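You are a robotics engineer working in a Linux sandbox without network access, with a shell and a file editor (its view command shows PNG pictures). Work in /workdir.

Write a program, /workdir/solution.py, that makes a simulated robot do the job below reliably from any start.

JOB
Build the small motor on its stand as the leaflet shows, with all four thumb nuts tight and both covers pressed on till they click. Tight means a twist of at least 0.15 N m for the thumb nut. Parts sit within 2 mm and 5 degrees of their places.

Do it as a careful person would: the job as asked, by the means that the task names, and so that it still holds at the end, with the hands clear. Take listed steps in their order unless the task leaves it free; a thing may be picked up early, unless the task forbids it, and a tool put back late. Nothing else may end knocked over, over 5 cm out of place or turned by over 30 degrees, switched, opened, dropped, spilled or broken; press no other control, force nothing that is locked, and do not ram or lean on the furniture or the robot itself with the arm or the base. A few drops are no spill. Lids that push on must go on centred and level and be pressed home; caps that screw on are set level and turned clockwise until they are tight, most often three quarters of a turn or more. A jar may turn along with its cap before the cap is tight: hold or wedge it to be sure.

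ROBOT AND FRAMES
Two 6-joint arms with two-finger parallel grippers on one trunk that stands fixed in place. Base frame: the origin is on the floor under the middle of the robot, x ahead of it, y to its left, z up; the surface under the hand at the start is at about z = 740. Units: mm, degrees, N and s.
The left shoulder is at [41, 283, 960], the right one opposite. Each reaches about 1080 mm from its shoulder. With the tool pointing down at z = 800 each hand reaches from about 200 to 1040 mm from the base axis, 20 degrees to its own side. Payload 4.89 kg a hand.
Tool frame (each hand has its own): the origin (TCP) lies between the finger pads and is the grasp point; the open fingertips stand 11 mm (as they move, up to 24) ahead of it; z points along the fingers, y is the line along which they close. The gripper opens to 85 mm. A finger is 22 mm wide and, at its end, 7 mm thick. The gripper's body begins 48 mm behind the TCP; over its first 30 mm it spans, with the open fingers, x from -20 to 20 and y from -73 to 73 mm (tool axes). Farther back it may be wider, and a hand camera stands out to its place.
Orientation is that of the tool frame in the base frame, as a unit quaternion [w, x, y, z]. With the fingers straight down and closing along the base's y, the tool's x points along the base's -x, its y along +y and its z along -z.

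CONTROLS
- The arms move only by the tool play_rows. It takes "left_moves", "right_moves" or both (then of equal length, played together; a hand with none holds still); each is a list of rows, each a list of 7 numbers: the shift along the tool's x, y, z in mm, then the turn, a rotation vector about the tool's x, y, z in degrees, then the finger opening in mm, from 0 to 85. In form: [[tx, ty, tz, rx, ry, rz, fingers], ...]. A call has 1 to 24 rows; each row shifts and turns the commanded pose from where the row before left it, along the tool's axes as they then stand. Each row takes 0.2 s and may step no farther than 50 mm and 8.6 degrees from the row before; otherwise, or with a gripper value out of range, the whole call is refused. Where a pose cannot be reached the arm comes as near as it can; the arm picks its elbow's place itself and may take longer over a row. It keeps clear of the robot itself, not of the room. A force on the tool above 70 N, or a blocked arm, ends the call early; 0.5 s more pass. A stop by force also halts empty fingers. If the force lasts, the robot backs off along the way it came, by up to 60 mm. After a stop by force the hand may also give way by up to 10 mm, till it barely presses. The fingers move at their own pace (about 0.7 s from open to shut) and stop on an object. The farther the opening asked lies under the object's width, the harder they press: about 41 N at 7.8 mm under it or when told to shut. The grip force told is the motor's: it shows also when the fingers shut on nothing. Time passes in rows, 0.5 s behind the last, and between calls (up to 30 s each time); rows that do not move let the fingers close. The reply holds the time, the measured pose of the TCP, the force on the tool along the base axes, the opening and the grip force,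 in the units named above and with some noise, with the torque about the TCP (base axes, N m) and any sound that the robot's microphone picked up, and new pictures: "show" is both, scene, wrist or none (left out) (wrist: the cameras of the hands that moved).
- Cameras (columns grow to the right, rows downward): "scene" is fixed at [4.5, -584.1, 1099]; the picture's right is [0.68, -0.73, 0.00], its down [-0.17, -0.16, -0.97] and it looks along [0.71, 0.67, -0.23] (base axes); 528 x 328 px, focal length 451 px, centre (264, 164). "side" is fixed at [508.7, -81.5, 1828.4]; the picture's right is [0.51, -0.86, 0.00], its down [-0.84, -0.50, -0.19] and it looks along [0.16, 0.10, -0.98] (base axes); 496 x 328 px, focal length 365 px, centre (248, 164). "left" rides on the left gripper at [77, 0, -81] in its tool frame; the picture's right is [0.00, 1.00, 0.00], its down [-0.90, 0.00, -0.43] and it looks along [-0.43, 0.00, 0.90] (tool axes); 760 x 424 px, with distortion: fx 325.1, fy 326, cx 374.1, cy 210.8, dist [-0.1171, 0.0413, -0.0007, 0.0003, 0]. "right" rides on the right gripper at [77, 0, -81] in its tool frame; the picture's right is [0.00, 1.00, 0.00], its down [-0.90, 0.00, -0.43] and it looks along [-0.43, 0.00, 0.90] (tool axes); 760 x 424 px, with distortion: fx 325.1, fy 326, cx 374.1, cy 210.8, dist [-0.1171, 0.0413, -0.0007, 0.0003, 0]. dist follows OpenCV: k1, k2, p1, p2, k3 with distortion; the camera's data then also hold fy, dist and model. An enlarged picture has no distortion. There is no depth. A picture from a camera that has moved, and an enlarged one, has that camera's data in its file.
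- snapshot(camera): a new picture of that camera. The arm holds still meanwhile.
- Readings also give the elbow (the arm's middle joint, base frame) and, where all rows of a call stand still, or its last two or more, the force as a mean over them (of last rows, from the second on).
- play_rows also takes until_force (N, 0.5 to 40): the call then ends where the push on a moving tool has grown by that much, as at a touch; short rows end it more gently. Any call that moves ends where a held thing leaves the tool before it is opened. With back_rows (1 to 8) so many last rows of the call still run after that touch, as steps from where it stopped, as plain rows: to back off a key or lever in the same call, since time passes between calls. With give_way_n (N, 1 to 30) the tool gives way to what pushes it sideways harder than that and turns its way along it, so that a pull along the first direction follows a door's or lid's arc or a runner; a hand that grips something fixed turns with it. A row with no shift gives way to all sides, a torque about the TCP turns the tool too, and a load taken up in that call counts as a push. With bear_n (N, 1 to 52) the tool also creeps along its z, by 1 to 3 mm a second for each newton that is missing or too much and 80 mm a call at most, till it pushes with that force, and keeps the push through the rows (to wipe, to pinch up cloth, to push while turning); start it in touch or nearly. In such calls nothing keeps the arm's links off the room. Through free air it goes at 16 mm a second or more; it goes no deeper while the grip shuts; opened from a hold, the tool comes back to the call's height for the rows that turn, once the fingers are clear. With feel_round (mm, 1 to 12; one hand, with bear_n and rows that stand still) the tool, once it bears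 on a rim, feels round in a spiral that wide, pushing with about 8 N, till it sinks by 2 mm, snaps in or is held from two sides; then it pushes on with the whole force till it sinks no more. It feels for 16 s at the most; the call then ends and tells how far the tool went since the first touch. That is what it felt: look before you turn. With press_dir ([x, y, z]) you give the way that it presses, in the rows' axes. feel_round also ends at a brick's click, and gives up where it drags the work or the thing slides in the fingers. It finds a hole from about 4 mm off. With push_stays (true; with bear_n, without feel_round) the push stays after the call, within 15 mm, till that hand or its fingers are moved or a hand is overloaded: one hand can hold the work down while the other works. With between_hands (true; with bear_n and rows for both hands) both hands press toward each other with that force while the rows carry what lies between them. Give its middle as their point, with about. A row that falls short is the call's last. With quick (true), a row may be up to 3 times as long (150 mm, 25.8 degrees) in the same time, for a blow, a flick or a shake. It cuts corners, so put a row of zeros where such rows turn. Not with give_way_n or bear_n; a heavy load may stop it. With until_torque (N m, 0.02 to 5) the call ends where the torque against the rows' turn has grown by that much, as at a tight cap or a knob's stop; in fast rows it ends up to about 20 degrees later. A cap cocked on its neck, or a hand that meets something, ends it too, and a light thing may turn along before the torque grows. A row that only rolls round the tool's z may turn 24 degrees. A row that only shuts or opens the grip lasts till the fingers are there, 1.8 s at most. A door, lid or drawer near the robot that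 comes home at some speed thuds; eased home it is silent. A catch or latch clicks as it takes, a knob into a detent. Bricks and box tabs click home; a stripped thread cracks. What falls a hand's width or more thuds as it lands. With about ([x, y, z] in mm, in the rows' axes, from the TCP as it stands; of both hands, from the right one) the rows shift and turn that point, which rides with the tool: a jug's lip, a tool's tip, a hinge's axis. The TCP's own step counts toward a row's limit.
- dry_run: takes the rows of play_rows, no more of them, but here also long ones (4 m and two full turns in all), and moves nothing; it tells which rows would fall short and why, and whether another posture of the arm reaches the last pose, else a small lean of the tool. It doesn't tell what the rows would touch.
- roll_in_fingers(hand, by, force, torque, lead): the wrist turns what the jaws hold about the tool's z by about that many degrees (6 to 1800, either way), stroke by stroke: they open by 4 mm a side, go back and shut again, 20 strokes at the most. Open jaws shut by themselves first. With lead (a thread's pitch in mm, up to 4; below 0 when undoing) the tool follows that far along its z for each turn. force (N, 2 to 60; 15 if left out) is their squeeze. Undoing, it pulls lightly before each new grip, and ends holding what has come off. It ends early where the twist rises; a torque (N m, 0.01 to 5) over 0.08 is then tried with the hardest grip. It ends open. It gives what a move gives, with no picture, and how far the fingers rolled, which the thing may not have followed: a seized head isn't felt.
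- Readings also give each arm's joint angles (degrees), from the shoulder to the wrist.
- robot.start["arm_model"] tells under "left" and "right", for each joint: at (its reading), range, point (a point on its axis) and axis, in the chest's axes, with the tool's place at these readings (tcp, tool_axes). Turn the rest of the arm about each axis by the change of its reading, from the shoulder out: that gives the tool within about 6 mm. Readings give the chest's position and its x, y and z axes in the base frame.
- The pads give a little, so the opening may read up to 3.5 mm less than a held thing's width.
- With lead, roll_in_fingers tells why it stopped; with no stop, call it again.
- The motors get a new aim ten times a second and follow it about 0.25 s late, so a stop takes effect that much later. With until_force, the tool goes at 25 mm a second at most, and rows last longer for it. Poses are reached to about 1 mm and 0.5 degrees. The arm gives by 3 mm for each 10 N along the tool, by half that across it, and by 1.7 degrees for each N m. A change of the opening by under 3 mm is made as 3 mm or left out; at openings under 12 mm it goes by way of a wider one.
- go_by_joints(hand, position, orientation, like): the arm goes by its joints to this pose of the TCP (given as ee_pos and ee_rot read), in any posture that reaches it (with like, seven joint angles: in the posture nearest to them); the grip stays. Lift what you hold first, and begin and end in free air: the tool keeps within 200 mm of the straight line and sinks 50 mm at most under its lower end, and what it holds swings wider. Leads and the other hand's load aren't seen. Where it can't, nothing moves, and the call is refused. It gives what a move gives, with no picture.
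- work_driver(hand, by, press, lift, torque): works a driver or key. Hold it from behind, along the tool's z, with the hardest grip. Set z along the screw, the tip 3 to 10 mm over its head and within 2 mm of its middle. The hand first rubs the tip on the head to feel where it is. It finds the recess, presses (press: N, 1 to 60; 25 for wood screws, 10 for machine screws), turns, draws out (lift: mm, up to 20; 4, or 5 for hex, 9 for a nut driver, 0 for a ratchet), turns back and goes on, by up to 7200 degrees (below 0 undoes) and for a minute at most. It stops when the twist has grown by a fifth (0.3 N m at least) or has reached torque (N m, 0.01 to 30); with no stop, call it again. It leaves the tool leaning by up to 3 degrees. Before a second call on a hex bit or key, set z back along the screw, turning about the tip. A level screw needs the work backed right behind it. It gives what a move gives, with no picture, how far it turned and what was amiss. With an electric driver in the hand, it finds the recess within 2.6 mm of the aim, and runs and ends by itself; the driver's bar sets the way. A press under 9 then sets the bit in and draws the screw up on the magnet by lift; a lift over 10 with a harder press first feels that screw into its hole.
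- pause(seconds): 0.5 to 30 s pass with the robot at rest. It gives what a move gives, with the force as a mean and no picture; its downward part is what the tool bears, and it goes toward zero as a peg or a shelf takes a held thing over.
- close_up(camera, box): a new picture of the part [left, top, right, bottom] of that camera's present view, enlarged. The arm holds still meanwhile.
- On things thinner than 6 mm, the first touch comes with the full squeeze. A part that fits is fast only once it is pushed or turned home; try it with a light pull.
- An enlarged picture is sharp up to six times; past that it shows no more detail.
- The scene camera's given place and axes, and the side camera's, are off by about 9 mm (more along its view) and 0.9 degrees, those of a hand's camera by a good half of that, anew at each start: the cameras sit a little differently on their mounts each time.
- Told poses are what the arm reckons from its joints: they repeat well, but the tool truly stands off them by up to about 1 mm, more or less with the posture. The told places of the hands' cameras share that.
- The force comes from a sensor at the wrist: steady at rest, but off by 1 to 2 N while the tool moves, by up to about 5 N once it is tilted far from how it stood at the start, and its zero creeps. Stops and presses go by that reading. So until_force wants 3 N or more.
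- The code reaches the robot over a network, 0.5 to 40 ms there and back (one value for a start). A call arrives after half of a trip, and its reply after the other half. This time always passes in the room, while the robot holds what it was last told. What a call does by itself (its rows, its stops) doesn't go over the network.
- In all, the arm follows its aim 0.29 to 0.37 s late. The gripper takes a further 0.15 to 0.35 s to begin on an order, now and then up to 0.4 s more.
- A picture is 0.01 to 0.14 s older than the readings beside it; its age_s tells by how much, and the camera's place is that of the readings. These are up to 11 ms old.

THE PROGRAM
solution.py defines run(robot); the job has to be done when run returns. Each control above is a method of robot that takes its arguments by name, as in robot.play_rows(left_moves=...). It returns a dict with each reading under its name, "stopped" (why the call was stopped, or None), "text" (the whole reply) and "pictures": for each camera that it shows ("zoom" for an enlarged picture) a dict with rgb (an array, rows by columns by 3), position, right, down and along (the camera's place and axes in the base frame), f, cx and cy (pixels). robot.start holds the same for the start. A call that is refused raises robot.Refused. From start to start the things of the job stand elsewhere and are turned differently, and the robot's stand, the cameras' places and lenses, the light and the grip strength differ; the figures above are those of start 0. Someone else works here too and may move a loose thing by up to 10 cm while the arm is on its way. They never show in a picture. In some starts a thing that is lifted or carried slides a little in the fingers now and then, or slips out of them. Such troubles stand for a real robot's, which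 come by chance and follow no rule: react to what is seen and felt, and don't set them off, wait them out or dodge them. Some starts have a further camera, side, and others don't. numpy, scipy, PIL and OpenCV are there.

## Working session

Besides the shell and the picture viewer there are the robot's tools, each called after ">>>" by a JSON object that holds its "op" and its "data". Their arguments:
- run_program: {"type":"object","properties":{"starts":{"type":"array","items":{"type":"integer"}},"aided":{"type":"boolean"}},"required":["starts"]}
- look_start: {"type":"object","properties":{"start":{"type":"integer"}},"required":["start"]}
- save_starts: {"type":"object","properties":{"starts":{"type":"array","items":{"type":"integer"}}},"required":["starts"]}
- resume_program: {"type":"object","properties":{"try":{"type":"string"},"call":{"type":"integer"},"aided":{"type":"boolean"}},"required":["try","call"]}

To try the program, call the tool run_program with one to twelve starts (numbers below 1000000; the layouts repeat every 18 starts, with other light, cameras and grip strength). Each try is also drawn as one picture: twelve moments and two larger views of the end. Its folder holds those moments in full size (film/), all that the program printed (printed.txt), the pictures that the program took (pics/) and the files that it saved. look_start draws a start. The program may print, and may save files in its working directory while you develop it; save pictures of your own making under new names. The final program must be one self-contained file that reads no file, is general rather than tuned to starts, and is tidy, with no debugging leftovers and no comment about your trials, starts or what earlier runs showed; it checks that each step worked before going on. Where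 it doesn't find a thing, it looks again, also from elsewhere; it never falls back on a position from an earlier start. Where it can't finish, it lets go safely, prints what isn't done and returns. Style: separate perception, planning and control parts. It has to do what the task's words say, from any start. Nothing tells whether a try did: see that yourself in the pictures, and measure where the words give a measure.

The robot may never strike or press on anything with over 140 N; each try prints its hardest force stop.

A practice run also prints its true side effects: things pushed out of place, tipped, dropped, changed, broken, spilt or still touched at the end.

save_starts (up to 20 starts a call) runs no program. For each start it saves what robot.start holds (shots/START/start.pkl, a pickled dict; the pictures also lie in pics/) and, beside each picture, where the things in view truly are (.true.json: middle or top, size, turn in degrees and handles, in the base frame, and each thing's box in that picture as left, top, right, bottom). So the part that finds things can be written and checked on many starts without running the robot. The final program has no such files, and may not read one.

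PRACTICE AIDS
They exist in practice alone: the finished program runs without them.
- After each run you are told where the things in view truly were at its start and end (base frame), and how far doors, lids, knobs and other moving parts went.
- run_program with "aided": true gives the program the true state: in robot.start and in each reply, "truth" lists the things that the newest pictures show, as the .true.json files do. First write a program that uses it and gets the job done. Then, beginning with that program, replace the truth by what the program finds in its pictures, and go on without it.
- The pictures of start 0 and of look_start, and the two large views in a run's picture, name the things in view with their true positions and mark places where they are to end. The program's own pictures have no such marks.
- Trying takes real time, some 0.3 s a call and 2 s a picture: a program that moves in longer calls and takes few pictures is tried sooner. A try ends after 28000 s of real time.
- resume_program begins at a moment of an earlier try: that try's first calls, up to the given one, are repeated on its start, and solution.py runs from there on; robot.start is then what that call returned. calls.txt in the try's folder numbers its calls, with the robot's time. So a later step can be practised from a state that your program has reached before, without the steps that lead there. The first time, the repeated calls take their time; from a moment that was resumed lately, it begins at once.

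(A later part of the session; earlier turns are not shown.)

```bash
cd /workdir; cat dev/src/30_vision.py dev/src/35_detect.py dev/src/36_fallen.py
```

```text
# =================================================================================================
# Perception: pictures and edge fitting
# =================================================================================================

class View:
    """One picture with its camera. The camera's told pose is put right by the mount's offset."""

    def __init__(self, picture, mount=None):
        self.rgb = picture["rgb"]
        axes = np.column_stack([picture["right"], picture["down"], picture["along"]])
        self.told = Pose(picture["position"], Rotation.from_matrix(axes).as_matrix())
        self.pose = self.told @ (mount or Pose())
        self.focal = vec(picture["f"], picture.get("fy", picture["f"]))
        self.centre = vec(picture["cx"], picture["cy"]) - 0.5
        self.dist = picture.get("dist")
        self.screens = []  # (shape, pose) of what else stands in the picture
        self._levels = {}

    def project(self, points, pose=None):
        q = (pose or self.pose).local(points)
        xy = q[..., :2] / np.maximum(q[..., 2:], 1.0)
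        if self.dist is not None:
            r2 = np.minimum((xy * xy).sum(-1, keepdims=True), 4.0)
            xy = xy * (1 + r2 * (self.dist[0] + r2 * self.dist[1]))
        return xy * self.focal + self.centre

    def rays(self, pixels):
        xy = bent = (np.asarray(pixels, float) - self.centre) / self.focal
        for _ in range(8 if self.dist is not None else 0):
            r2 = (xy * xy).sum(-1, keepdims=True)
            xy = bent / (1 + r2 * (self.dist[0] + r2 * self.dist[1]))
        return np.concatenate([xy, np.ones_like(xy[..., :1])], -1) @ self.pose.R.T

    def on_level(self, pixels, z):
        rays = self.rays(pixels)
        return self.pose.p + rays * (z - self.pose.p[2]) / np.minimum(rays[..., 2:], -1e-3)

    def shows(self, pixels, border=2):
        height, width = self.rgb.shape[:2]
        return ((pixels > border) & (pixels < (width - 1 - border, height - 1 - border))).all(-1)

    def scale(self, point):
        """Pixels per mm at a point."""
        return self.focal[0] / max(self.pose.local(point)[2], 20.0)

    def tones(self, blur):
        """The picture in tones that weigh dark and bright edges alike, blurred by so many pixels."""
        blur = round(max(blur, 0.7) * 2) / 2
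        if blur not in self._levels:
            self._levels[blur] = cv2.GaussianBlur(np.sqrt(self.rgb.astype(np.float32) + 6), (0, 0), blur)
        return self._levels[blur]


def read_pixels(image, pixels):
    flat = pixels.reshape(-1, 2).astype(np.float32)
    padded = np.resize(flat, (-(-len(flat) // 512) * 512, 2)).reshape(-1, 512, 2)
    values = cv2.remap(image, padded, None, cv2.INTER_LINEAR, borderMode=cv2.BORDER_REPLICATE)
    return values.reshape(-1, *image.shape[2:])[:len(flat)].reshape(*pixels.shape[:-1], *image.shape[2:])


RAY_STEPS = np.concatenate([np.arange(0.5, 8, 0.7), np.arange(8, 150, 2.5)])


def unhidden(view, points, screens, margin):
    rays = points[:, None] + unit(view.pose.p - points)[:, None] * RAY_STEPS[:, None]
    before_camera = RAY_STEPS < np.linalg.norm(view.pose.p - points, axis=1)[:, None] - 25
    hidden = np.zeros(len(points), bool)
    for shape, pose in screens:
        hidden |= ((shape.distance(pose.local(rays)) < margin) & before_camera).any(1)
    return ~hidden


def edges_in_view(view, shape, pose):
    """The shape's edge points that the view can see, in the shape's frame, with their normals in the picture."""
    samples = shape.samples(pose.local(view.pose.p))
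    points = pose.apply(samples[:, :3])
    pixels = view.project(points)
    along = view.project(pose.apply(samples[:, :3] + 0.1 * samples[:, 3:])) - pixels
    keep = view.shows(pixels, 4) & (np.linalg.norm(along, axis=1) > 0.025 * view.scale(pose.p))
    keep[keep] = unhidden(view, points[keep], [(shape, pose)], -0.35)
    keep[keep] = unhidden(view, points[keep], view.screens, -0.1)
    return samples[keep, :3], unit(along[keep])[:, ::-1] * (1, -1)


EDGE_LEVEL = 0.55  # the step in tone that counts as half an edge


def edge_scores(view, points, normals, poses, blur):
    """For each pose, how well the picture's edges lie along the given ones, from 0 to 1."""
    sigma = max(blur * view.scale(poses[0].p), 1.0)
    image = view.tones(sigma)
    stride = max(1, len(points) // 260)
    points, normals = points[::stride], normals[::stride]
    pixels = view.project(np.stack([pose.apply(points) for pose in poses]))

    def step(direction):
        change = read_pixels(image, pixels + direction * sigma) - read_pixels(image, pixels - direction * sigma)
        return np.sqrt(np.einsum("...k,...k", change, change))

    strength = np.maximum(step(normals) - step(normals[:, ::-1] * (1, -1)), 0)
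    return (strength / (strength + EDGE_LEVEL) * view.shows(pixels)).mean(1)


def search(view, shape, guess, reach, step, yaws=(0.0,), axes=None):
    """The pose near guess, on a grid of level shifts and turns, whose edges match the picture best."""
    axes = np.eye(3)[:2] if axes is None else axes
    grid = np.arange(-np.ceil(reach / step), np.ceil(reach / step) + 1) * step
    shifts = [vec(a, b) @ axes for a in grid for b in grid if np.hypot(a, b) <= reach + step / 2]
    best = (0.0, guess)
    for yaw in yaws:
        turned = guess.nudged(vec(0, 0, 0, 0, 0, yaw))
        points, normals = edges_in_view(view, shape, turned)
        if len(points) >= 12:
            poses = [turned.shifted(shift) for shift in shifts]
            scores = edge_scores(view, points, normals, poses, 0.55 * step)
            best = max(best, (scores.max(), poses[scores.argmax()]), key=lambda found: found[0])
    return best[1], best[0]


def nearest_edges(view, pixels, normals, window):
    """Along each normal, the offset in pixels of the likeliest edge within the window, and its weight."""
    sigma = max(window / 5, 0.9)
    spacing = sigma / 2
    count = int(window / spacing) + 3
    offsets = np.arange(-count, count + 1) * spacing
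    across = pixels[:, None] + normals[:, None] * offsets[:, None]
    aside = normals[:, None, ::-1] * (1, -1) * max(1.5, sigma)
    profile = sum(read_pixels(view.tones(sigma), across + k * aside) for k in (-1, 0, 1)) / 3
    strength = np.linalg.norm(profile[:, 2:] - profile[:, :-2], axis=2) * 2
    before, middle, after = strength[:, :-2], strength[:, 1:-1], strength[:, 2:]
    offsets = offsets[2:-2]
    merit = middle * (middle >= before) * (middle > after) * np.exp(-0.5 * (offsets / (0.6 * window)) ** 2)
    rows, k = np.arange(len(pixels)), merit.argmax(1)
    a, b, c = before[rows, k], middle[rows, k], after[rows, k]
    found = offsets[k] + spacing * np.clip(0.5 * (a - c) / np.minimum(a - 2 * b + c, -1e-6), -0.5, 0.5)
    return found, (merit[rows, k] > 0) * b * b / (b * b + EDGE_LEVEL ** 2)


@dataclass
class Fit:
    values: np.ndarray
    support: float  # the share of the visible edges that were found in their place
    count: int
    pose: Pose = None


def fit_edges(scene, spread, windows):
    """Finds the values for which scene(values), a list of (view, camera pose, shape, pose), matches the pictures.

    spread is how far each value may be expected from zero; windows are the search widths in mm.
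    """
    spread = np.asarray(spread, float)
    values, free = np.zeros(len(spread)), np.flatnonzero(spread)
    support, count = 0.0, 0
    for window in windows:
        matches = []
        for view, camera, shape, pose in scene(values):
            view.pose = camera
            points, normals = edges_in_view(view, shape, pose)
            if len(points) == 0:
                return Fit(values, 0.0, 0)
            pixels, scale = view.project(pose.apply(points)), view.scale(pose.p)
            offsets, weights = nearest_edges(view, pixels, normals, max(window * scale, 2.0))
            matches.append((points, normals, pixels + normals * offsets[:, None], weights, scale))

        def misses(x):
            return np.concatenate([((view.project(pose.apply(points), camera) - found) * normals).sum(1) / scale
                                   for (view, camera, _, pose), (points, normals, found, _, scale)
                                   in zip(scene(x), matches)])

        weights = np.concatenate([m[3] for m in matches])
        grain = np.concatenate([np.full(len(m[0]), max(window / 4, 0.45 / m[4])) for m in matches])
        miss = misses(values)
        slope = np.column_stack([(misses(values + 0.01 * np.eye(len(values))[k]) - miss) * 100 for k in free])
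        change = np.zeros(len(free))
        for _ in range(5):
            w = weights / (1 + ((miss + slope @ change) / grain) ** 2) / (3 * grain) ** 2
            change = -np.linalg.solve((slope.T * w) @ slope + np.diag(spread[free] ** -2),
                                      slope.T @ (w * miss) + values[free] / spread[free] ** 2)
        values[free] += change
        support = float(np.mean((weights > 0.25) & (np.abs(miss + slope @ change) < 2 * grain)))
        count = len(miss)
    for view, camera, _, _ in scene(values):
        view.pose = camera
    return Fit(values, support, count)


FINE = (1.2, 0.8, 0.5, 0.5)


def fit_pose(views, shape, guess, spread, windows=FINE):
    """Refines a pose; spread gives the doubt in x, y, z and in the turns about them (0 holds one fixed)."""
    fit = fit_edges(lambda x: [(v, v.pose, shape, guess.nudged(x)) for v in views], spread, windows)
    fit.pose = guess.nudged(fit.values)
    return fit


def fit_mount(pads):
    """The hand camera's true pose against its told one, from (view, shape) of the hand's own pads."""
    view, shape = pads[0]
    view.pose = view.told
    found = [search(view, shape, view.tool.shifted(view.pose.R[:, 2] * depth), 10, 0.8, axes=view.pose.R.T[:2])
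             for depth in np.arange(-12, 12.1, 1.5)]
    rough = Pose(view.pose.R.T @ (view.tool.p - max(found, key=lambda f: f[1])[0].p))
    fit = fit_edges(lambda x: [(v, v.told @ rough.nudged(x), s, v.tool) for v, s in pads],
                    (2, 2, 2, 0.6, 0.6, 0.6), FINE)
    note("pads", rough.nudged(fit.values), fit.support)
    return rough.nudged(fit.values)


def locate_stand(view, guess):
    """The bare stand's pose to within a few mm, from a rough guess."""
    rough = search(view, STAND, guess, 33, 3, np.arange(-18, 19, 3))[0]
    return search(view, STAND, rough, 4.5, 1.5, np.arange(-3, 3.1, 1.5))[0]


def fit_mount_and_stand(pads, views, mount, guess):
    """The camera's mount and the stand's pose together, from the pads and from views of the bare stand."""
    stand = search(views[0], STAND, guess, 6, 1.5, (-2, 0, 2))[0]
    fit = fit_edges(lambda x: [(v, v.told @ mount.nudged(x), s, v.tool) for v, s in pads]
                    + [(v, v.told @ mount.nudged(x), STAND, stand.nudged(x[6:])) for v in views],
                    (1, 1, 1, 0.5, 0.5, 0.5, 3, 3, 2, 0, 0, 2), (3.0, 2.0) + FINE)
    return mount.nudged(fit.values), stand.nudged(fit.values[6:]), fit.support

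# =================================================================================================
# Perception: finding things in wide pictures by their colours
# =================================================================================================

def colour_offsets(view):
    """Each pixel's red, blue and brightness against the green bench top, as logarithms."""
    rgb = cv2.GaussianBlur(view.rgb.astype(np.float32), (0, 0), 0.8) + 5
    log = np.log(rgb)
    red, blue, light = log[..., 0] - log[..., 1], log[..., 2] - log[..., 1], np.log(rgb.mean(2))
    bench = (red < -0.15) & (blue < -0.05) & (red + blue < -0.4) & (rgb[..., 1] > 45)
    if bench.sum() < 200:
        return red + 0.42, blue + 0.35, light - np.log(100.0)
    return [channel - np.median(channel[bench]) for channel in (red, blue, light)]


def colour_map(view):
    """Sorts the pixels into the colours of the parts; what the view's screens cover is unknown."""
    red, blue, light = colour_offsets(view)
    glare = view.rgb[..., 0] > 222
    colours = np.full(red.shape, MAT, np.uint8)
    colours[((red + blue > 0.42) & (red > 0.17)) | glare] = GREY
    colours[(red < -0.17) & (blue < 0.1) & (red + blue < -0.25)] = GREEN
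    colours[(light < -1.25) | ((light < -0.62) & (red + blue > 0.36))] = BLACK
    colours[((red > 0.36) & (red - blue > 0.62) & (light > -1.2)) | (glare & (red - blue > 0.3))] = GOLD
    colours[(red > 0.85) & (red + 1.2 * blue > 0.75) & (light > -1.2)] = RED
    colours[(blue > 0.6) & (blue - red > 0.6)] = BLUE
    for shape, pose in view.screens:
        for solid in shape.solids:
            paint(colours, view, pose.apply(solid.hull()), UNKNOWN)
    return colours


def paint(image, view, points, value, rim=2):
    """Fills the outline of a convex body, given by points of its hull."""
    depth = view.pose.local(points)[:, 2]
    if (depth > 20).sum() >= 3:
        pixels = np.clip(view.project(points[depth > 20]), -4000, 4000)
        hull = cv2.convexHull(np.round(pixels).astype(np.int32))
        cv2.fillConvexPoly(image, hull, value)
        cv2.polylines(image, [hull], True, value, 2 * rim)


def colours_at(view, colours, points):
    pixels = view.project(points)
    index = np.clip(np.round(pixels).astype(int), 0, (colours.shape[1] - 1, colours.shape[0] - 1))
    return np.where(view.shows(pixels, 0), colours[index[..., 1], index[..., 0]], UNKNOWN)


def match_patches(view, colours, patches, shape, guess, reach, step, yaws=(0.0,)):
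    """The pose near guess at which the patches show their colours best: (score, pose); 0 if none will do."""
    grid = np.arange(-reach, reach + step / 2, step)
    shifts = np.array([(a, b, 0) for a in grid for b in grid])
    best = (0.0, guess)
    for yaw in yaws:
        pose = guess.nudged(vec(0, 0, 0, 0, 0, yaw))
        total, allowed = np.zeros(len(shifts)), np.ones(len(shifts), bool)
        for points, wanted, least in patches:
            points = pose.apply(points)
            if shape is not None:
                points = points[unhidden(view, points, [(shape, pose)], -0.4)]
            found = colours_at(view, colours, points + shifts[:, None])
            known = (found != UNKNOWN).sum(1)
            share = np.isin(found, wanted).sum(1) / np.maximum(known, 1)
            seen = known >= max(1, 0.4 * len(points))
            allowed &= (seen & (share >= least)) | (least == 0)
            total += np.where(seen, share, 0.7)
        scores = total * allowed / len(patches)
        top = scores >= scores.max() - 0.004
        if scores.max() > best[0]:
            best = (float(scores.max()), pose.shifted(shifts[top].mean(0)))
    return best


CELL = 2.0
BENCH_GRID = np.stack(np.meshgrid(np.arange(300.0, 1250.0, CELL), np.arange(-800.0, 900.0, CELL), 0.0,
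                                  indexing="ij"), -1)[:, :, 0]


def grid_in_view(view):
    """The part of the bench's grid that the view may show."""
    shown = np.zeros(BENCH_GRID[::10, ::10].shape[:2], bool)
    for z in (TABLE_Z, TABLE_Z + 90):
        points = BENCH_GRID[::10, ::10] + UP * z
        shown |= view.shows(view.project(points), -20) & (view.pose.local(points)[..., 2] > 20)
    rows, columns = np.nonzero(shown) if shown.any() else ([0], [0])
    return BENCH_GRID[10 * min(rows):10 * max(rows) + 10, 10 * min(columns):10 * max(columns) + 10]


def bench_top(colours):
    """Marks the convex outline of the bench top in a picture."""
    bare = cv2.morphologyEx((colours == MAT).astype(np.uint8), cv2.MORPH_OPEN, np.ones((9, 9)))
    _, labels, stats, _ = cv2.connectedComponentsWithStats(bare)
    large = 1 + np.flatnonzero(stats[1:, cv2.CC_STAT_AREA] > 0.03 * bare.size)
    points, top = cv2.findNonZero(np.isin(labels, large).astype(np.uint8)), np.zeros_like(bare)
    return top if points is None else cv2.fillConvexPoly(top, cv2.convexHull(points), 1)


def seeds(view, colours, patches, foot, limit=12):
    """Places on the bench at which a thing's level patches, taken as rings, show their colours."""
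    grid, shares = grid_in_view(view), []
    for points, wanted, least in patches:
        radii = np.hypot(points[:, 0], points[:, 1])
        if least and np.ptp(points[:, 2]) < 1 and np.abs(points[:, :2].mean(0)).max() < 3:
            inner, outer = np.percentile(radii, (100, 100) if wanted == (MAT,) else (0, 60))
            size = int(outer / CELL) + 2
            distance = CELL * np.hypot(*np.mgrid[-size:size + 1, -size:size + 1])
            kernel = ((distance >= inner - 1) & (distance <= outer + 1)).astype(np.float32)
            found = colours_at(view, colours, grid + UP * (foot + points[0, 2]))
            shares.append(cv2.filter2D(np.isin(found, wanted).astype(np.float32), -1, kernel / kernel.sum()))
    size = int(np.abs(patches[0][0][:, :2]).max() / CELL) + 2
    merit = cv2.GaussianBlur(shares[0] + np.mean(shares, 0), (0, 0), 0.6 + size / 8)
    peaks = (merit == cv2.dilate(merit, np.ones((size + 3, size + 3)))) & (shares[0] > 0.6 * patches[0][2])
    peaks &= ndimage.binary_erosion(colours_at(view, bench_top(colours), grid + UP * TABLE_Z) == 1, iterations=2)
    return grid[peaks][np.argsort(-merit[peaks])[:limit]] + UP * foot


@dataclass(eq=False)
class Part:
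    kind: Kind
    pose: Pose
    score: float = 0.0


def hull(kind, pose):
    return pose.apply(np.vstack([solid.hull() for solid in kind.shape.solids]))


def silhouette(view, kind, pose):
    mask = np.zeros(view.rgb.shape[:2], np.uint8)
    for solid in kind.shape.solids:
        paint(mask, view, pose.apply(solid.hull()), 1)
    return mask > 0


def fit_on_bench(views, kind, guess, reach, swing=6.0):
    """Fits the edges of a part that stands on the bench, within reach mm and swing degrees of the guess."""
    step = max(1.2 / views[0].scale(guess.p), reach / 8, 0.5)
    yaws = np.arange(-swing, swing + 1, min(swing / 2, 80 * step / kind.radius)) if kind.period else (0.0,)
    pose = search(views[0], kind.shape, guess, reach, step, yaws)[0]
    return fit_pose(views, kind.shape, pose, (2, 2, 0, 0, 0, 3 * bool(kind.period)), (2 * step, step, 0.6 * step, 0.5))


def detect(view, kinds=KINDS):
    """The loose parts that stand upright on the bench in this view."""
    colours, candidates, parts = colour_map(view), [], []
    for kind in kinds:
        yaws = np.arange(0.0, kind.period or 1.0, 10.0)
        reach, step = (4.0, 1.0) if kind.radius < 20 else (18.0 if kind is LID else 8.0, 2.0)
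        for seed in seeds(view, colours, kind.patches, TABLE_Z):
            score, pose = match_patches(view, colours, kind.patches, kind.shape, upright(seed), reach, step, yaws)
            if score > 0.68 and view.shows(view.project(hull(kind, pose))).mean() > 0.85:
                boxy = kind in (BLOCK, CAPACITOR)
                fit = fit_on_bench([view], kind, pose, 11.0 if boxy else 4.0, 90.0 if boxy else 8.0)
                score = match_patches(view, colours, kind.patches, kind.shape, fit.pose, 1.0, 1.0)[0]
                candidates.append(Part(kind, fit.pose, score * fit.support))
    taken = np.zeros(colours.shape, bool)
    for part in sorted(candidates, key=lambda c: -c.score - c.kind.radius / 200):
        mask = silhouette(view, part.kind, part.pose)
        if part.score > 0.45 and taken[mask].mean() < 0.5:
            taken |= mask
            parts.append(part)
    return parts


def has_gone(view, colours, part):
    """Whether the view shows bare bench where the part stood."""
    found = colours_at(view, colours, part.pose.apply(part.kind.patches[0][0]))
    return np.mean(found == MAT) > 0.7 and fit_on_bench([view], part.kind, part.pose, 3.0).support < 0.4


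def find_stand(view):
    colours = colour_map(view)
    found = [match_patches(view, colours, STAND_PATCHES, None, upright(seed), 12, 2, np.arange(-24, 25, 4))
             for seed in seeds(view, colours, STAND_PATCHES, TABLE_Z + STAND_HEIGHT)]
    return max(found, key=lambda f: f[0], default=(0.0, None))


def find_leaflet(view, stand):
    """The leaflet stands somewhere behind the stand, facing the robot."""
    colours = colour_map(view)
    loose = [(points, wanted, 0.0) for points, wanted, _ in LEAFLET_PATCHES]
    guess = upright((*stand.apply((230, 0, 0))[:2], TABLE_Z), stand.yaw)
    _, rough = match_patches(view, colours, loose, None, guess, 162, 6, np.arange(-18, 19, 3))
    return match_patches(view, colours, LEAFLET_PATCHES, None, rough, 16, 2, np.arange(-3, 3.1, 0.5))


# =================================================================================================
# Perception: close views of the motor and of a part in the hand
# =================================================================================================

def among(view, things):
    """The view, with these (shape, pose) standing in it as well."""
    other = copy.copy(view)
    other.screens = view.screens + list(things)
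    return other


def fit_motor(view, fitted, guess, spread):
    """The stand's pose from the edges of the end shields; fitted are the seats that have their parts."""
    things = [(STAND, Pose())] + [(seat.kind.shape, seat.pose(Pose())) for seat in fitted]
    scene = []
    for shape, place in things:
        own = among(view, [(s, guess @ p) for s, p in things if p is not place])
        if shape in (STAND, SHIELD.shape) and len(edges_in_view(own, shape, guess @ place)[0]) > 20:
            scene.append((own, shape, place))
    if not scene:
        return Fit(np.zeros(6), 0.0, 0, guess)
    fit = fit_edges(lambda x: [(v, view.pose, shape, guess.nudged(x) @ place) for v, shape, place in scene],
                    spread, (3.0, 2.0) + FINE)
    fit.pose = guess.nudged(fit.values)
    return fit


def fit_seated(view, kind, place, highest):
    """Fits a part that should stand at this place, or straight above it."""
    points, normals = edges_in_view(view, kind.shape, place)
    if len(points) < 12:
        return Fit(np.zeros(6), 0.0, 0, place)
    poses = [place.raised(height) for height in np.arange(-2.0, highest, 0.5)]
    guess = poses[edge_scores(view, points, normals, poses, 0.3).argmax()]
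    return fit_pose([view], kind.shape, guess, (0.3, 0.3, 1.5, 0, 0, 1.5 * bool(kind.period)))


def nut_gap(view, place):
    """How far a nut is from bearing, by how its top lies against the tip of its rod; None if that isn't clear."""
    nut = fit_seated(view, NUT, place, 8.0)
    height, behind = nut.pose.p[2] - place.p[2], among(view, [(NUT.shape, nut.pose)])
    foot = nut.pose.raised(-height)
    tip = fit_pose([behind], ROD_TIP, search(behind, ROD_TIP, foot, 1.2, 0.2)[0], (1, 1, 0, 0, 0, 0), (0.6, 0.4, 0.3))
    rays = unit(nut.pose.p + UP * NUT.height - view.pose.p)
    along = unit(rays[:2])
    gap = height + (tip.pose.p - foot.p)[:2] @ along * rays[2] / np.hypot(*rays[:2])
    note(" nut", height, nut.support, tip.pose.p - foot.p, tip.support, "gap", gap)
    return gap if nut.support > 0.5 and tip.support > 0.7 and abs(gap - height) < 1.6 else None


def fit_in_hand(view, kind, held, tip, spread):
    """Refines a part's pose in the tool frame; it turns about a point between the pads, tip mm ahead of the TCP."""
    pivot = Pose((0, 0, tip))
    fit = fit_edges(lambda x: [(view, view.pose, kind.shape, view.tool @ pivot.nudged(x) @ pivot.inverse() @ held)],
                    spread, (2.0,) + FINE)
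    fit.pose = pivot.nudged(fit.values) @ pivot.inverse() @ held
    return fit


def search_in_hand(view, kind, held, tip):
    """A part's pose in the tool frame after it has slid or swung between the pads."""
    pivot, found = Pose((0, 0, tip)), []
    for swing in np.arange(-24, 25, min(6.0, 150 / kind.height)):
        guess = view.tool @ pivot.nudged(vec(0, 0, 0, 0, swing, 0)) @ pivot.inverse() @ held
        pose, score = search(view, kind.shape, guess, 10, 1.25, axes=view.tool.R.T[::2])
        found.append((score - abs(swing) / 2000, view.tool.inverse() @ pose))
    starts = [pose for _, pose in sorted(found, key=lambda f: -f[0])[:3]]
    fits = [fit_in_hand(view, kind, pose, tip, (1.5, 0.3, 1.5, 0.3, 3, 1.0 * bool(kind.period))) for pose in starts]
    return max(fits, key=lambda fit: fit.support)


# =================================================================================================
# Perception: parts that have fallen
# =================================================================================================

def landing(view, pixel, things, height):
    """The point on a pixel's ray that is so high above the bench, or above what stands on it."""
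    points = view.pose.p + unit(view.rays(pixel)) * np.arange(60.0, 900.0)[:, None]
    room = np.min([shape.distance(pose.local(points - UP * height)) for shape, pose in things], axis=0)
    return points[np.argmax((room < 0) | (points[:, 2] < TABLE_Z + height))]


def odd_pixels(view, things):
    """Marks what is neither the bench nor one of the known things."""
    colours = colour_map(view)
    covered = np.zeros(colours.shape, np.uint8)
    for shape, pose in things:
        rim = int(2.5 * view.scale(pose.p))
        for solid in shape.solids:
            plain = any(solid is other for other in PLAIN)
            paint(covered, view, pose.apply(solid.hull()), 1 if plain else 2, 1 if plain else rim)
    odd = (covered == 0) & (colours != MAT) & (colours != UNKNOWN) & (bench_top(colours) > 0)
    return odd | ((covered == 1) & np.isin(colours, (GOLD, RED, GREEN, BLUE)))


def strays(view, things, kinds):
    """The middles of the odd blobs in a picture that may be parts of these kinds, the likeliest first."""
    scale = view.focal[0] / (view.pose.p[2] - TABLE_Z)
    odd = odd_pixels(view, things).astype(np.uint8)
    for operation, size in ((cv2.MORPH_CLOSE, 2.0), (cv2.MORPH_OPEN, 4.0)):
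        odd = cv2.morphologyEx(odd, operation, cv2.getStructuringElement(cv2.MORPH_ELLIPSE, (int(size * scale),) * 2))
    _, _, stats, centres = cv2.connectedComponentsWithStats(odd)
    found = []
    for area, centre in zip(stats[1:, cv2.CC_STAT_AREA], centres[1:]):
        size = np.sqrt(area) / view.scale(view.on_level(centre, TABLE_Z))
        kind = min(kinds, key=lambda k: abs(np.log(size / k.bulk)))
        if 0.45 < size / kind.bulk < 1.9:
            found.append((abs(np.log(size / kind.bulk)), landing(view, centre, things, 0.35 * kind.bulk)))
    return [middle for _, middle in sorted(found, key=lambda f: f[0])]
```

```bash
cd /workdir; cat dev/src/40_planning.py
```

```text
# =================================================================================================
# Planning: where the parts go, what the arms reach, and how to hold a part
# =================================================================================================

@dataclass(eq=False)
class Seat:
    """A part's place in the stand's frame."""
    kind: Kind
    at: tuple
    entry: float  # how far above its place the part first meets the motor
    rest: float = 0.0  # how far above its place the fingers leave it
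    firm: bool = True  # whether it is lowered till it bears; a push on the terminal box tips the loose shield
    pushes: tuple = (4.0, 8.0, 14.0)  # the forces tried in turn where it catches
    slack: float = 2.2  # how far short of its rest it may stay
    depth: float = np.inf  # how far below its top there is room for the fingertips
    yaw: float = 0.0

    def pose(self, stand, yaw=0.0):
        return stand @ upright(self.at, self.yaw + yaw)


CROSSWISE = [RODS[k] for k in (0, 2, 1, 3)]
SEATS = [Seat(BLOCK, (BOX_X, -14.3, -3.5), 12.3, 1.5, False, (3.0, 5.0), depth=11.0, yaw=-90.0),
         Seat(CAPACITOR, (BOX_X, 11.5, -3.5), 12.3, 1.5, False, (3.0, 5.0), depth=12.0, yaw=-90.0),
         Seat(LID, (BOX_X, 0, 0.5), 10.0, 4.5, False, (3.0,), slack=5.0, yaw=-90.0),
         Seat(BEARING, (0, 0, 0), 7.5, 3.8, False, slack=1.5, depth=5.0),
         Seat(STATOR, (0, 0, 0), 3.0, slack=1.3),
         Seat(ROTOR, (0, 0, -30), 42.0),
         Seat(BEARING, (0, 0, 64.3), 38.0),
         Seat(SHIELD, (0, 0, 60.6), 32.5, pushes=(4.0, 6.0)),
         *[Seat(SLEEVE, (*at, 71.6), 24.5) for at in CROSSWISE],
         *[Seat(NUT, (*at, 83.6), 12.5, 4.4) for at in CROSSWISE],
         Seat(WHEEL, (0, 0, 84.5), 18.0),
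         Seat(COVER, (0, 0, 71.6), 12.5, 2.5)]

SIDES = {"left": 1.0, "right": -1.0}
UPPER_ARM, FOREARM, WRIST_OFFSET, WRIST_LINK, WRIST_TO_TCP = 425.0, 392.0, 134.0, 100.0, 242.0


def arm_posture(side, tool):
    """For a tool pose: the reach to spare, the wrist's roll, and points along the forearm and wrist."""
    sign = SIDES[side]
    shoulder = vec(60, 420 * sign, 960)
    wrist = tool.p - WRIST_TO_TCP * tool.R[:, 2]
    d = wrist - shoulder
    bearing = np.arctan2(d[1], d[0]) + sign * np.arcsin(min(WRIST_OFFSET / np.hypot(d[0], d[1]), 1))
    left = vec(-np.sin(bearing), np.cos(bearing), 0)
    link = unit(np.cross(tool.R[:, 2], left))
    bend = wrist - WRIST_LINK * link
    end = bend + sign * WRIST_OFFSET * left
    span = np.linalg.norm(end - shoulder)
    along = (end - shoulder) / span
    foot = (span ** 2 + UPPER_ARM ** 2 - FOREARM ** 2) / (2 * span)
    elbow = shoulder + foot * along + np.sqrt(max(UPPER_ARM ** 2 - foot ** 2, 0)) * np.cross(along, left)
    roll = np.degrees(np.arctan2(-link @ tool.R[:, 1], -link @ tool.R[:, 0]))
    knots = [elbow, end, bend, wrist, tool.p - 150 * tool.R[:, 2]]
    links = np.vstack([np.linspace(a, b, n) for a, b, n in zip(knots, knots[1:], (12, 5, 4, 4))])
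    return UPPER_ARM + FOREARM - span, roll, links


def reaches(side, tool, spare=6.0):
    margin, roll, _ = arm_posture(side, tool)
    return margin >= spare and abs(roll) <= 166


@functools.lru_cache(None)
def hand_points(opening):
    """Points over the outside of the hand, in the tool frame."""
    points = []
    for k, solid in enumerate(hand_solids(opening)):
        spacing = 5.5 if k < 6 else 10.0
        for z in np.linspace(solid.low, solid.high, int((solid.high - solid.low) / (1.8 * spacing)) + 2):
            if isinstance(solid, Tube):
                points.append(ring(solid.radius, z)[::4, :3])
            else:
                points += [frame(solid.half_x, solid.half_y, z, solid.at, spacing=spacing)[:, :3], solid.hull()]
    return np.unique(np.vstack(points).round(1), axis=0)


def clearance(side, tool, opening, obstacles, enough=25.0):
    """The least distance from the hand and the arm to the obstacles."""
    hand = tool.apply(hand_points(round(opening)))
    links = arm_posture(side, tool)[2]
    least = min(enough, hand[hand[:, 2].argsort()[len(hand) // 4], 2] - TABLE_Z)
    for shape, pose in obstacles:
        least = min(least, shape.distance(pose.local(links)).min() - 55)
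        if shape.distance(pose.local(tool.p - 45 * tool.R[:, 2])) < 125 + least:
            least = min(least, shape.distance(pose.local(hand)).min())
    return least


def way(side, a, b, count):
    """Tool poses from a to b, turning the way round that the wrist's range allows."""
    yaws = [hand_yaw(pose.R) for pose in (a, b)]
    leans = [turn(z=-yaw) @ pose.R for yaw, pose in zip(yaws, (a, b))]
    swing = wrap(yaws[1] - yaws[0])
    roll = arm_posture(side, b)[1] - arm_posture(side, a)[1]
    swing += 360 * round((roll - swing) / 360)
    tip = turn_vector(leans[1] @ leans[0].T)
    count = count(np.hypot(abs(swing) + np.linalg.norm(tip) / 2, np.linalg.norm(tip))) if callable(count) else count
    return [Pose(a.p + s * (b.p - a.p), turn(z=yaws[0] + s * swing) @ turn(*(s * tip)) @ leans[0])
            for s in np.arange(1, count + 1) / count]


def row_between(a, b):
    """The row that takes the tool from pose a to pose b."""
    return np.concatenate([a.local(b.p), turn_vector(a.R.T @ b.R)]).round(4)


@dataclass
class Grip:
    """A way to hold a part: the part's pose in the tool frame, and its width between the pads."""
    side: str
    lean: float
    held: Pose
    width: float
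    depth: float

    @property
    def opening(self):
        return min(self.width + 14, 85.0)

    @property
    def pivot(self):
        """How far ahead of the TCP the middle of the pads' hold lies."""
        return fingertip(self.width) - self.depth / 2

    def tool(self, part_pose):
        return part_pose @ self.held.inverse()


def make_grip(side, top, depth, width, yaw=0.0, lean=0.0, aside=0.0):
    """A grip from above on a thing as high as top, the hand turned by yaw against it and shifted aside."""
    R, offset = hand_down(yaw, lean), min(6.0, lean / 3) + aside
    height = top - depth + (11 - offset) * np.sin(np.radians(lean))
    return Grip(side, lean, Pose(UP * height - R @ vec(offset, 0, fingertip(width)), R).inverse(), width, depth)


def grips_on(kind, side, lean, depth):
    for yaw in (0, 90, 180, 270) if kind.period else (0,):
        width = kind.widths[0 if yaw % 180 or not kind.period else 1]
        for aside in (0.0, -4.0, 4.0) if kind in (BLOCK, CAPACITOR) else (0.0,):
            yield make_grip(side, kind.height, min(depth, kind.depth), width, yaw, lean, aside), abs(aside) / 2


CARRY_Z = 900.0  # a carried part's foot passes above all that stands on the bench
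HOVER_Z = 928.0  # and so do an empty hand's tips, with its TCP at this height
LEANS = (0.0, 4.0, 8.0, 14.0, 22.0, 30.0, 36.0, 44.0)
ANY_YAW = np.arange(-165, 166, 15)


def lifted(part_pose, height=CARRY_Z):
    return part_pose.raised(max(height - part_pose.p[2], 12.0))


def stance_cost(grip, part_pose, obstacles, opening, least=2.0):
    """How awkward it is to hold a part at this pose, coming from above; None if it can't be done."""
    low, high = grip.tool(part_pose), grip.tool(lifted(part_pose))
    if not (reaches(grip.side, low) and reaches(grip.side, high, 3.0)):
        return None
    room = clearance(grip.side, low, opening, obstacles)
    if room >= least:
        room = min(room, clearance(grip.side, high, opening, obstacles) + 10)
    if room < least:
        return None
    return 60 / (room + 1) + abs(hand_yaw(low.R)) / 45 + 30 / (arm_posture(grip.side, low)[0] + 5)


def best_stance(grip, part_pose, yaws, obstacles, opening):
    """Of the part's pose turned by each of the yaws, the least awkward: (cost, pose), or None."""
    best, poses = None, [part_pose.nudged(vec(0, 0, 0, 0, 0, yaw)) for yaw in yaws]
    for pose in sorted(poses, key=lambda p: abs(hand_yaw(grip.tool(p).R))):
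        if best is None or abs(hand_yaw(grip.tool(pose).R)) / 45 + 2.3 < best[0]:
            cost = stance_cost(grip, pose, obstacles, opening)
            if cost is not None and (best is None or cost < best[0]):
                best = (cost, pose)
    return best


@dataclass
class Plan:
    """One hand takes a part from source to goal; a round part counts as turned so as to suit the grip."""
    part: Part
    grip: Grip
    source: Pose
    goal: Pose
    cost: float


def plan_carry(part, goal, goal_yaws, obstacles, depth=np.inf, leans=LEANS):
    """The best way for one hand to take a part to the goal, turned by one of goal_yaws; None if there is none."""
    best, source_yaws = None, (0.0,) if part.kind.period else ANY_YAW - part.pose.yaw
    for lean, side in itertools.product(leans, SIDES):
        if best is not None and lean / 2 + 4.6 > best.cost:
            break
        for grip, penalty in grips_on(part.kind, side, lean, depth):
            end = best_stance(grip, goal, goal_yaws, obstacles, min(grip.width + 8, 85))
            start = end and best_stance(grip, part.pose, source_yaws, obstacles, grip.opening)
            if start:
                cost = start[0] + end[0] + lean / 2 + penalty
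                path = way(side, grip.tool(lifted(start[1])), grip.tool(lifted(end[1])), 8)
                if (best is None or cost < best.cost) and all(reaches(side, pose, 1.0) for pose in path):
                    best = Plan(part, grip, start[1], end[1], cost)
    return best


def plan_fitting(part, seat, stand, obstacles, leans=LEANS):
    yaws = np.arange(0, 360, seat.kind.period) if seat.kind.period else ANY_YAW
    return plan_carry(part, seat.pose(stand).raised(seat.rest), yaws, obstacles, seat.depth, leans)


def free_spots(kind, near, stand, obstacles, count=6):
    """Places on the bench with room for a part and for the fingers round it, the handiest first."""
    points = np.array([stand.apply((x, y, 8 - STAND_HEIGHT)) for x in range(-170, 81, 10)
                       for y in range(-380, 381, 10)])
    room = np.min([shape.distance(pose.local(points + UP * z)) for shape, pose in obstacles for z in (0, 45)], 0)
    room -= kind.radius
    merit = np.minimum(room, 70) - np.linalg.norm((points - near)[:, :2], axis=1) / 6
    spots = []
    for k in np.argsort(-merit):
        if room[k] > 25 and len(spots) < count and all(np.linalg.norm(points[k] - spot) > 55 for spot in spots):
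            spots.append(points[k])
    return [upright((*spot[:2], stand.p[2] - STAND_HEIGHT)) for spot in spots]


def plan_relay(part, seat, stand, obstacles):
    """A way to bring a part to a place on the bench from which an upright hand can fit it; or None."""
    best = None
    for spot in free_spots(part.kind, vec(680, 0, TABLE_Z), stand, obstacles):
        first = plan_carry(part, spot, ANY_YAW[1::2], obstacles)
        second = first and plan_fitting(Part(part.kind, first.goal), seat, stand, obstacles, LEANS[:4])
        if second:
            first.cost += second.cost
            if best is not None:
                return min(best, first, key=lambda plan: plan.cost)
            best = first
    return best


def plan_press(top, sides, obstacles):
    """The grip of shut fingers on a top face, and the face's pose turned to suit it; None if out of reach."""
    for lean, side in itertools.product(LEANS[:4], sides):
        grip = make_grip(side, 0.0, 0.0, 0.0, 0.0, lean)
        stance = best_stance(grip, top, ANY_YAW, obstacles, 0.0)
        if stance:
            return grip, stance[1]
    return None


LID_POINT, RIM_POINT = vec(BOX_X, 0, 28.5), vec(18, 0, 7.5)


def lid_press_pose(stand, yaw, lean):
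    """The wide-open hand with one fingertip on the lid and the other on the far rim of the bearing's seat."""
    span = RIM_POINT - LID_POINT
    R = turn(y=np.degrees(np.arctan2(-span[2], span[0]))) @ hand_down(yaw, lean)
    lift = 11 * abs(np.sin(np.radians(lean)))
    return stand @ Pose(LID_POINT + 45.5 * unit(span) + UP * lift - R[:, 2] * fingertip(85.0), R)


def plan_lid_press(stand, sides):
    """(side, yaw, lean) for that press, or None."""
    for lean, side, way_round in itertools.product((0.0, 4.0, 8.0), sides, (-1, 1)):
        yaw, tip = 90 * way_round * SIDES[side], -lean * way_round
        tool = lid_press_pose(stand, yaw, tip)
        if reaches(side, tool, 8.0) and reaches(side, tool.raised(HOVER_Z - tool.p[2]), -25.0):
            return side, yaw, tip
    return None


@dataclass
class Stroke:
    """One clockwise swing of the hand about a nut's axis."""
    grip: Grip
    first: float
    last: float

    def pace(self, step):
        """The degrees a row; only a mere roll may go fast."""
        return min(step, 8.4 if self.grip.lean else 24.0)

    def swings(self, angle, step):
        """An angle in swings that each fit into one call."""
        longest = min(self.first - self.last - 4, 23.5 * self.pace(step))
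        return [min(longest, angle - done) for done in np.arange(0, angle - 1, longest)]

    def rows(self, angle, step):
        """Rows that swing the hand clockwise by an angle."""
        count = int(np.ceil(abs(angle) / self.pace(step)))
        return [row_between(*(self.grip.tool(upright((0, 0, 0), yaw)) for yaw in (0.0, -angle / count)))] * count


def plan_stroke(axis, sides, obstacles):
    """The longest swing about a seated nut; far from the robot the hand has to lean and swings less far."""
    best, best_merit = None, 0.0
    for lean, side in itertools.product((0.0, 5.0, 9.0, 14.0, 20.0), sides):
        grip = make_grip(side, NUT.height, 7.5, NUT.widths[0], 0.0, lean)
        yaws = np.arange(162, -163, -9) - arm_posture(side, grip.tool(upright(axis)))[1]
        tools = [grip.tool(upright(axis, yaw)) for yaw in yaws]
        free = [reaches(side, tool, 4.0) and clearance(side, tool, grip.width + 9, obstacles) > 1.5 for tool in tools]
        for (run,) in ndimage.find_objects(ndimage.label(free)[0]):
            stroke = Stroke(grip, yaws[run.start], yaws[run.stop - 1])
            if stroke.first - stroke.last - 3 * lean > best_merit:
                best, best_merit = stroke, stroke.first - stroke.last - 3 * lean
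        if best_merit > 200:
            break
    return best


def plan_view(side, point, bearings, obstacles):
    """A pose of the open hand from which its camera sees a point slantwise, along one of these bearings."""
    hand = Shape([], hand_solids(85.0)[:9])
    for bearing, distance, aside in itertools.product(bearings, (200.0, 150.0), (0, 75, -75, 45, -45)):
        eye = point - turn(z=bearing) @ (distance, 0, 0)
        R = hand_down(bearing + aside)
        tool = Pose((*(eye - R @ CAMERA_MOUNT.p)[:2], max(HOVER_Z, point[2] + 130)), R)
        if abs(bearing + aside) < 125 and reaches(side, tool, 10) and clearance(side, tool, 85, obstacles) > 12:
            sight = np.linspace(point + UP * 4, tool.apply(CAMERA_MOUNT.p), 80)[3:-8]
            if all(shape.distance(pose.local(sight)).min() > 4 for shape, pose in obstacles + [(hand, tool)]):
                return tool
    return None
```

```bash
cd /workdir; cat dev/src/50_control.py
```

```text
# =================================================================================================
# Control: one arm with its gripper and camera
# =================================================================================================

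STILL = np.zeros(6)


class Trouble(Exception):
    """A step went wrong in a way that may be put right."""


class Stuck(Exception):
    """The job can't go on."""


@dataclass
class Load:
    """A part in the fingers."""
    kind: Kind
    grip: Grip
    source: Pose  # where it was taken from
    gripped: Pose  # its pose in the tool frame when it was gripped, or when it last slid
    support: float  # how well its edges matched the picture then


class Arm:
    def __init__(self, robot, side):
        self.robot, self.side = robot, side
        self.lens = robot.start["pictures"][side]
        self.mount = Pose()  # the camera's true pose against its told one
        self.bias = np.zeros(3)  # the TCP as the camera's data tell it, against the arm's reading
        self.stand = None  # the stand as this arm sees it
        self.load = None
        self.snaps = 0  # how many snaps were heard
        self.chance = np.random.default_rng(0)
        self.take(robot.start)
        self.opening = min(self.width, 85.0)
        self.view(self.lens)

    def take(self, reply):
        w, x, y, z = reply[f"{self.side}_ee_rot"]
        self.reading = Pose(reply[f"{self.side}_ee_pos"], Rotation.from_quat([x, y, z, w]).as_matrix())
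        self.force = vec(*reply[f"{self.side}_ft_force"])
        self.torque = vec(*reply[f"{self.side}_wrist_torque"])
        self.width = reply[f"{self.side}_width"]
        self.snaps += any(sound in reply["text"].partition("heard:")[2] for sound in ("snap", "click"))
        return reply

    @property
    def tool(self):
        return self.reading.shifted(self.bias)

    def above(self, tool):
        return self.tool.p[2] - tool.p[2]

    # ---- moving

    def play(self, rows, **options):
        """Plays rows of shift, turn and perhaps opening; returns why they were stopped, or None."""
        for first in range(0, len(rows), 24):
            moves = [[float(v) for v in (*row, self.opening)[:7]] for row in rows[first:first + 24]]
            stopped = self.take(self.robot.play_rows(**{f"{self.side}_moves": moves}, **options))["stopped"]
            if self.load and (self.width < self.load.grip.width - 6 or "left the tool" in (stopped or "")):
                self.load = None
                raise Trouble("it slipped out of the fingers")
            if stopped:
                return stopped
        return None

    def wait(self, rows=2, **options):
        return self.play([STILL] * rows, **options)

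    def move(self, *targets, step=45.0, rest=1, **options):
        """Moves the tool through free air straight from target to target, by at most step mm a row."""
        here, rows = self.tool, []
        for target in targets:
            distance = np.linalg.norm(target.p - here.p)
            for pose in way(self.side, here, target, lambda swing: int(max(distance / step, swing / 8.4)) + 1):
                rows.append(row_between(here, pose))
                here = pose
        stopped = self.play(rows + [STILL] * rest, **options)
        if stopped and np.linalg.norm(self.tool.p - here.p) > 2.5:
            raise Trouble("something was in the way")

    def shift(self, shift, step=45.0, **options):
        """Shifts the commanded pose along the base axes, whatever the tool bears against."""
        count = int(np.linalg.norm(shift) / step) + 1
        return self.play([np.concatenate([self.tool.R.T @ shift / count, np.zeros(3)])] * count, **options)

    def descend(self, target, clear):
        """Goes down to a target, and feels its way over the last so many mm."""
        if self.above(target) > clear + 10:
            self.move(target.raised(clear), step=30, rest=0)
        self.move(target, step=5, until_force=8)

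    def rise(self):
        if self.tool.p[2] < HOVER_Z - 3:
            self.shift(UP * (HOVER_Z - self.tool.p[2]), 30)

    def settle(self, target, within=0.35, tries=6):
        """The joints move in small steps, so the tool is nudged until it happens to stand close enough."""
        for k in range(tries):
            miss = target.p - self.tool.p
            twist = turn_vector(self.tool.R.T @ target.R)
            if np.linalg.norm(miss) > 6 or np.linalg.norm(twist) > 4:
                raise Trouble("the arm doesn't get there")
            if np.hypot(*miss[:2]) < within and abs(miss[2]) < 1.0 and np.linalg.norm(twist) < 0.4:
                return
            gain, dither = (1.0, 0.0) if k == 0 else (0.6, 0.06)
            twist = gain * twist + dither * self.chance.normal(size=3)
            self.play([np.concatenate([gain * self.tool.R.T @ miss, twist])])

    def set_opening(self, opening, rest=0):
        self.opening, self.load = float(np.clip(opening, 0, 85)), None
        self.wait(1 + rest)

    # ---- working by feel

    def lower(self, distance, step, force):
        """Goes straight down; returns whether it met something with that force."""
        return self.shift(-UP * distance, step, until_force=force) is not None

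    def slide_home(self, tool, seat, feel_round):
        """Lowers the load from over its seat's entry, pushing a little harder where it catches; is it home?"""
        forces = list(seat.pushes)
        floor = seat.rest - (5 if seat.firm else 0)
        for height, step in ((max(seat.entry - 3, floor), 1.5), (seat.rest + 3, 4.0), (floor, 1.5)):
            while self.above(tool) > height + 0.8 and self.lower(self.above(tool) - height, step, forces[0]):
                note("   touch", forces[0], self.tool.p - tool.p, self.force)
                if self.above(tool) < seat.rest + seat.slack:
                    return self.above(tool) > seat.rest - 3
                if len(forces) > 1:
                    forces.pop(0)
                elif feel_round:
                    feel_round = False
                    self.wait(3, bear_n=8, feel_round=3, press_dir=[float(v) for v in -self.tool.R[2]])
                    note("   felt round", self.tool.p - tool.p, self.force)
                else:
                    return False
            note("   stage", height, self.tool.p - tool.p, self.force)
        return not seat.firm and self.above(tool) < seat.rest + seat.slack

    def press(self, limit, through=None):
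        """Presses straight down, harder step by step, till something snaps or the push has reached the limit.

        Where two fingertips bear apart, the hand rolls so that their push goes through the given point.
        """
        free_force, free_torque, snaps, steps = self.force, self.torque, self.snaps, [STILL]
        R = self.tool.R
        self.lower(18, 1.5, 4)
        for _ in range(16):
            force, torque = self.force - free_force, self.torque - free_torque
            note("   press", force, torque, self.tool.p, self.snaps - snaps)
            if self.snaps > snaps or force[2] > limit - 2:
                break
            push = UP * min(max(force[2], 0) + 11, limit)
            roll = 0.0 if through is None else 1.6 * (torque - np.cross(through - self.tool.p, push) / 1000) @ R[:, 0]
            steps.append(vec(*R.T @ ((force - push) * (0.12, 0.12, 0.36)), np.clip(roll, -2, 2), 0, 0))
            self.play(steps[-1:])
        lowest = self.tool
        self.play([-np.sum(steps, 0) / 3] * 3)
        return lowest

    def screw(self, stroke, angle, step, twist):
        """Turns a nut clockwise with a light grip, swing by swing; returns whether it withstood so many N m."""
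        shut, wide = stroke.grip.width - 3.5, self.opening
        for swing in stroke.swings(angle, step):
            free = self.torque[2]
            self.set_opening(shut)
            if abs(self.width - stroke.grip.width) > 3:
                self.set_opening(wide)
                raise Trouble("the fingers missed it")
            stopped = self.play(stroke.rows(swing, step), until_torque=twist)
            note("   swing", swing, "yaw", hand_yaw(self.tool.R), stopped and stopped[:14], self.force, self.torque, self.width)
            if stopped:
                firm = any(self.twist_on(stroke) - free > 0.8 * twist for _ in range(6))
                self.set_opening(wide)
                return firm
            self.opening = wide
            self.play([STILL] + stroke.rows(-swing, 24.0))
        return False

    def twist_on(self, stroke):
        """Turns a little farther and tells the twist that then stays."""
        self.play(stroke.rows(3.0, 3.0))
        note("   on", self.force, self.torque)
        return self.torque[2]

    # ---- looking

    def view(self, picture):
        view = View(picture, self.mount)
        view.tool = view.told @ CAMERA_MOUNT.inverse()
        view.screens = [(Shape([], hand_solids(self.width)[:8]), view.tool)]
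        self.bias = view.tool.p - self.reading.p
        return view

    def snapshot(self):
        return self.view(self.robot.snapshot(camera=self.side)["pictures"][self.side])

    def close_up(self, box):
        return self.view(self.robot.close_up(camera=self.side, box=[int(v) for v in box])["pictures"]["zoom"])

    def overview(self):
        return self.close_up((140, 0, 620, 268))

    def look_at(self, points, margin=6.0):
        """An enlarged picture that shows these points and so many mm around them."""
        view = View(self.lens)
        view.pose = self.tool @ CAMERA_MOUNT @ self.mount
        pixels, size = view.project(points), vec(*view.rgb.shape[1::-1])
        low, high = pixels.min(0), pixels.max(0)
        share = np.clip(((high - low + 2 * margin * view.scale(np.mean(points, 0))) / size).max(), 1 / 5.5, 0.95)
        corner = np.clip((low + high - share * size) / 2, 0, size - share * size)
        return self.close_up([*corner, *(corner + share * size)])
```

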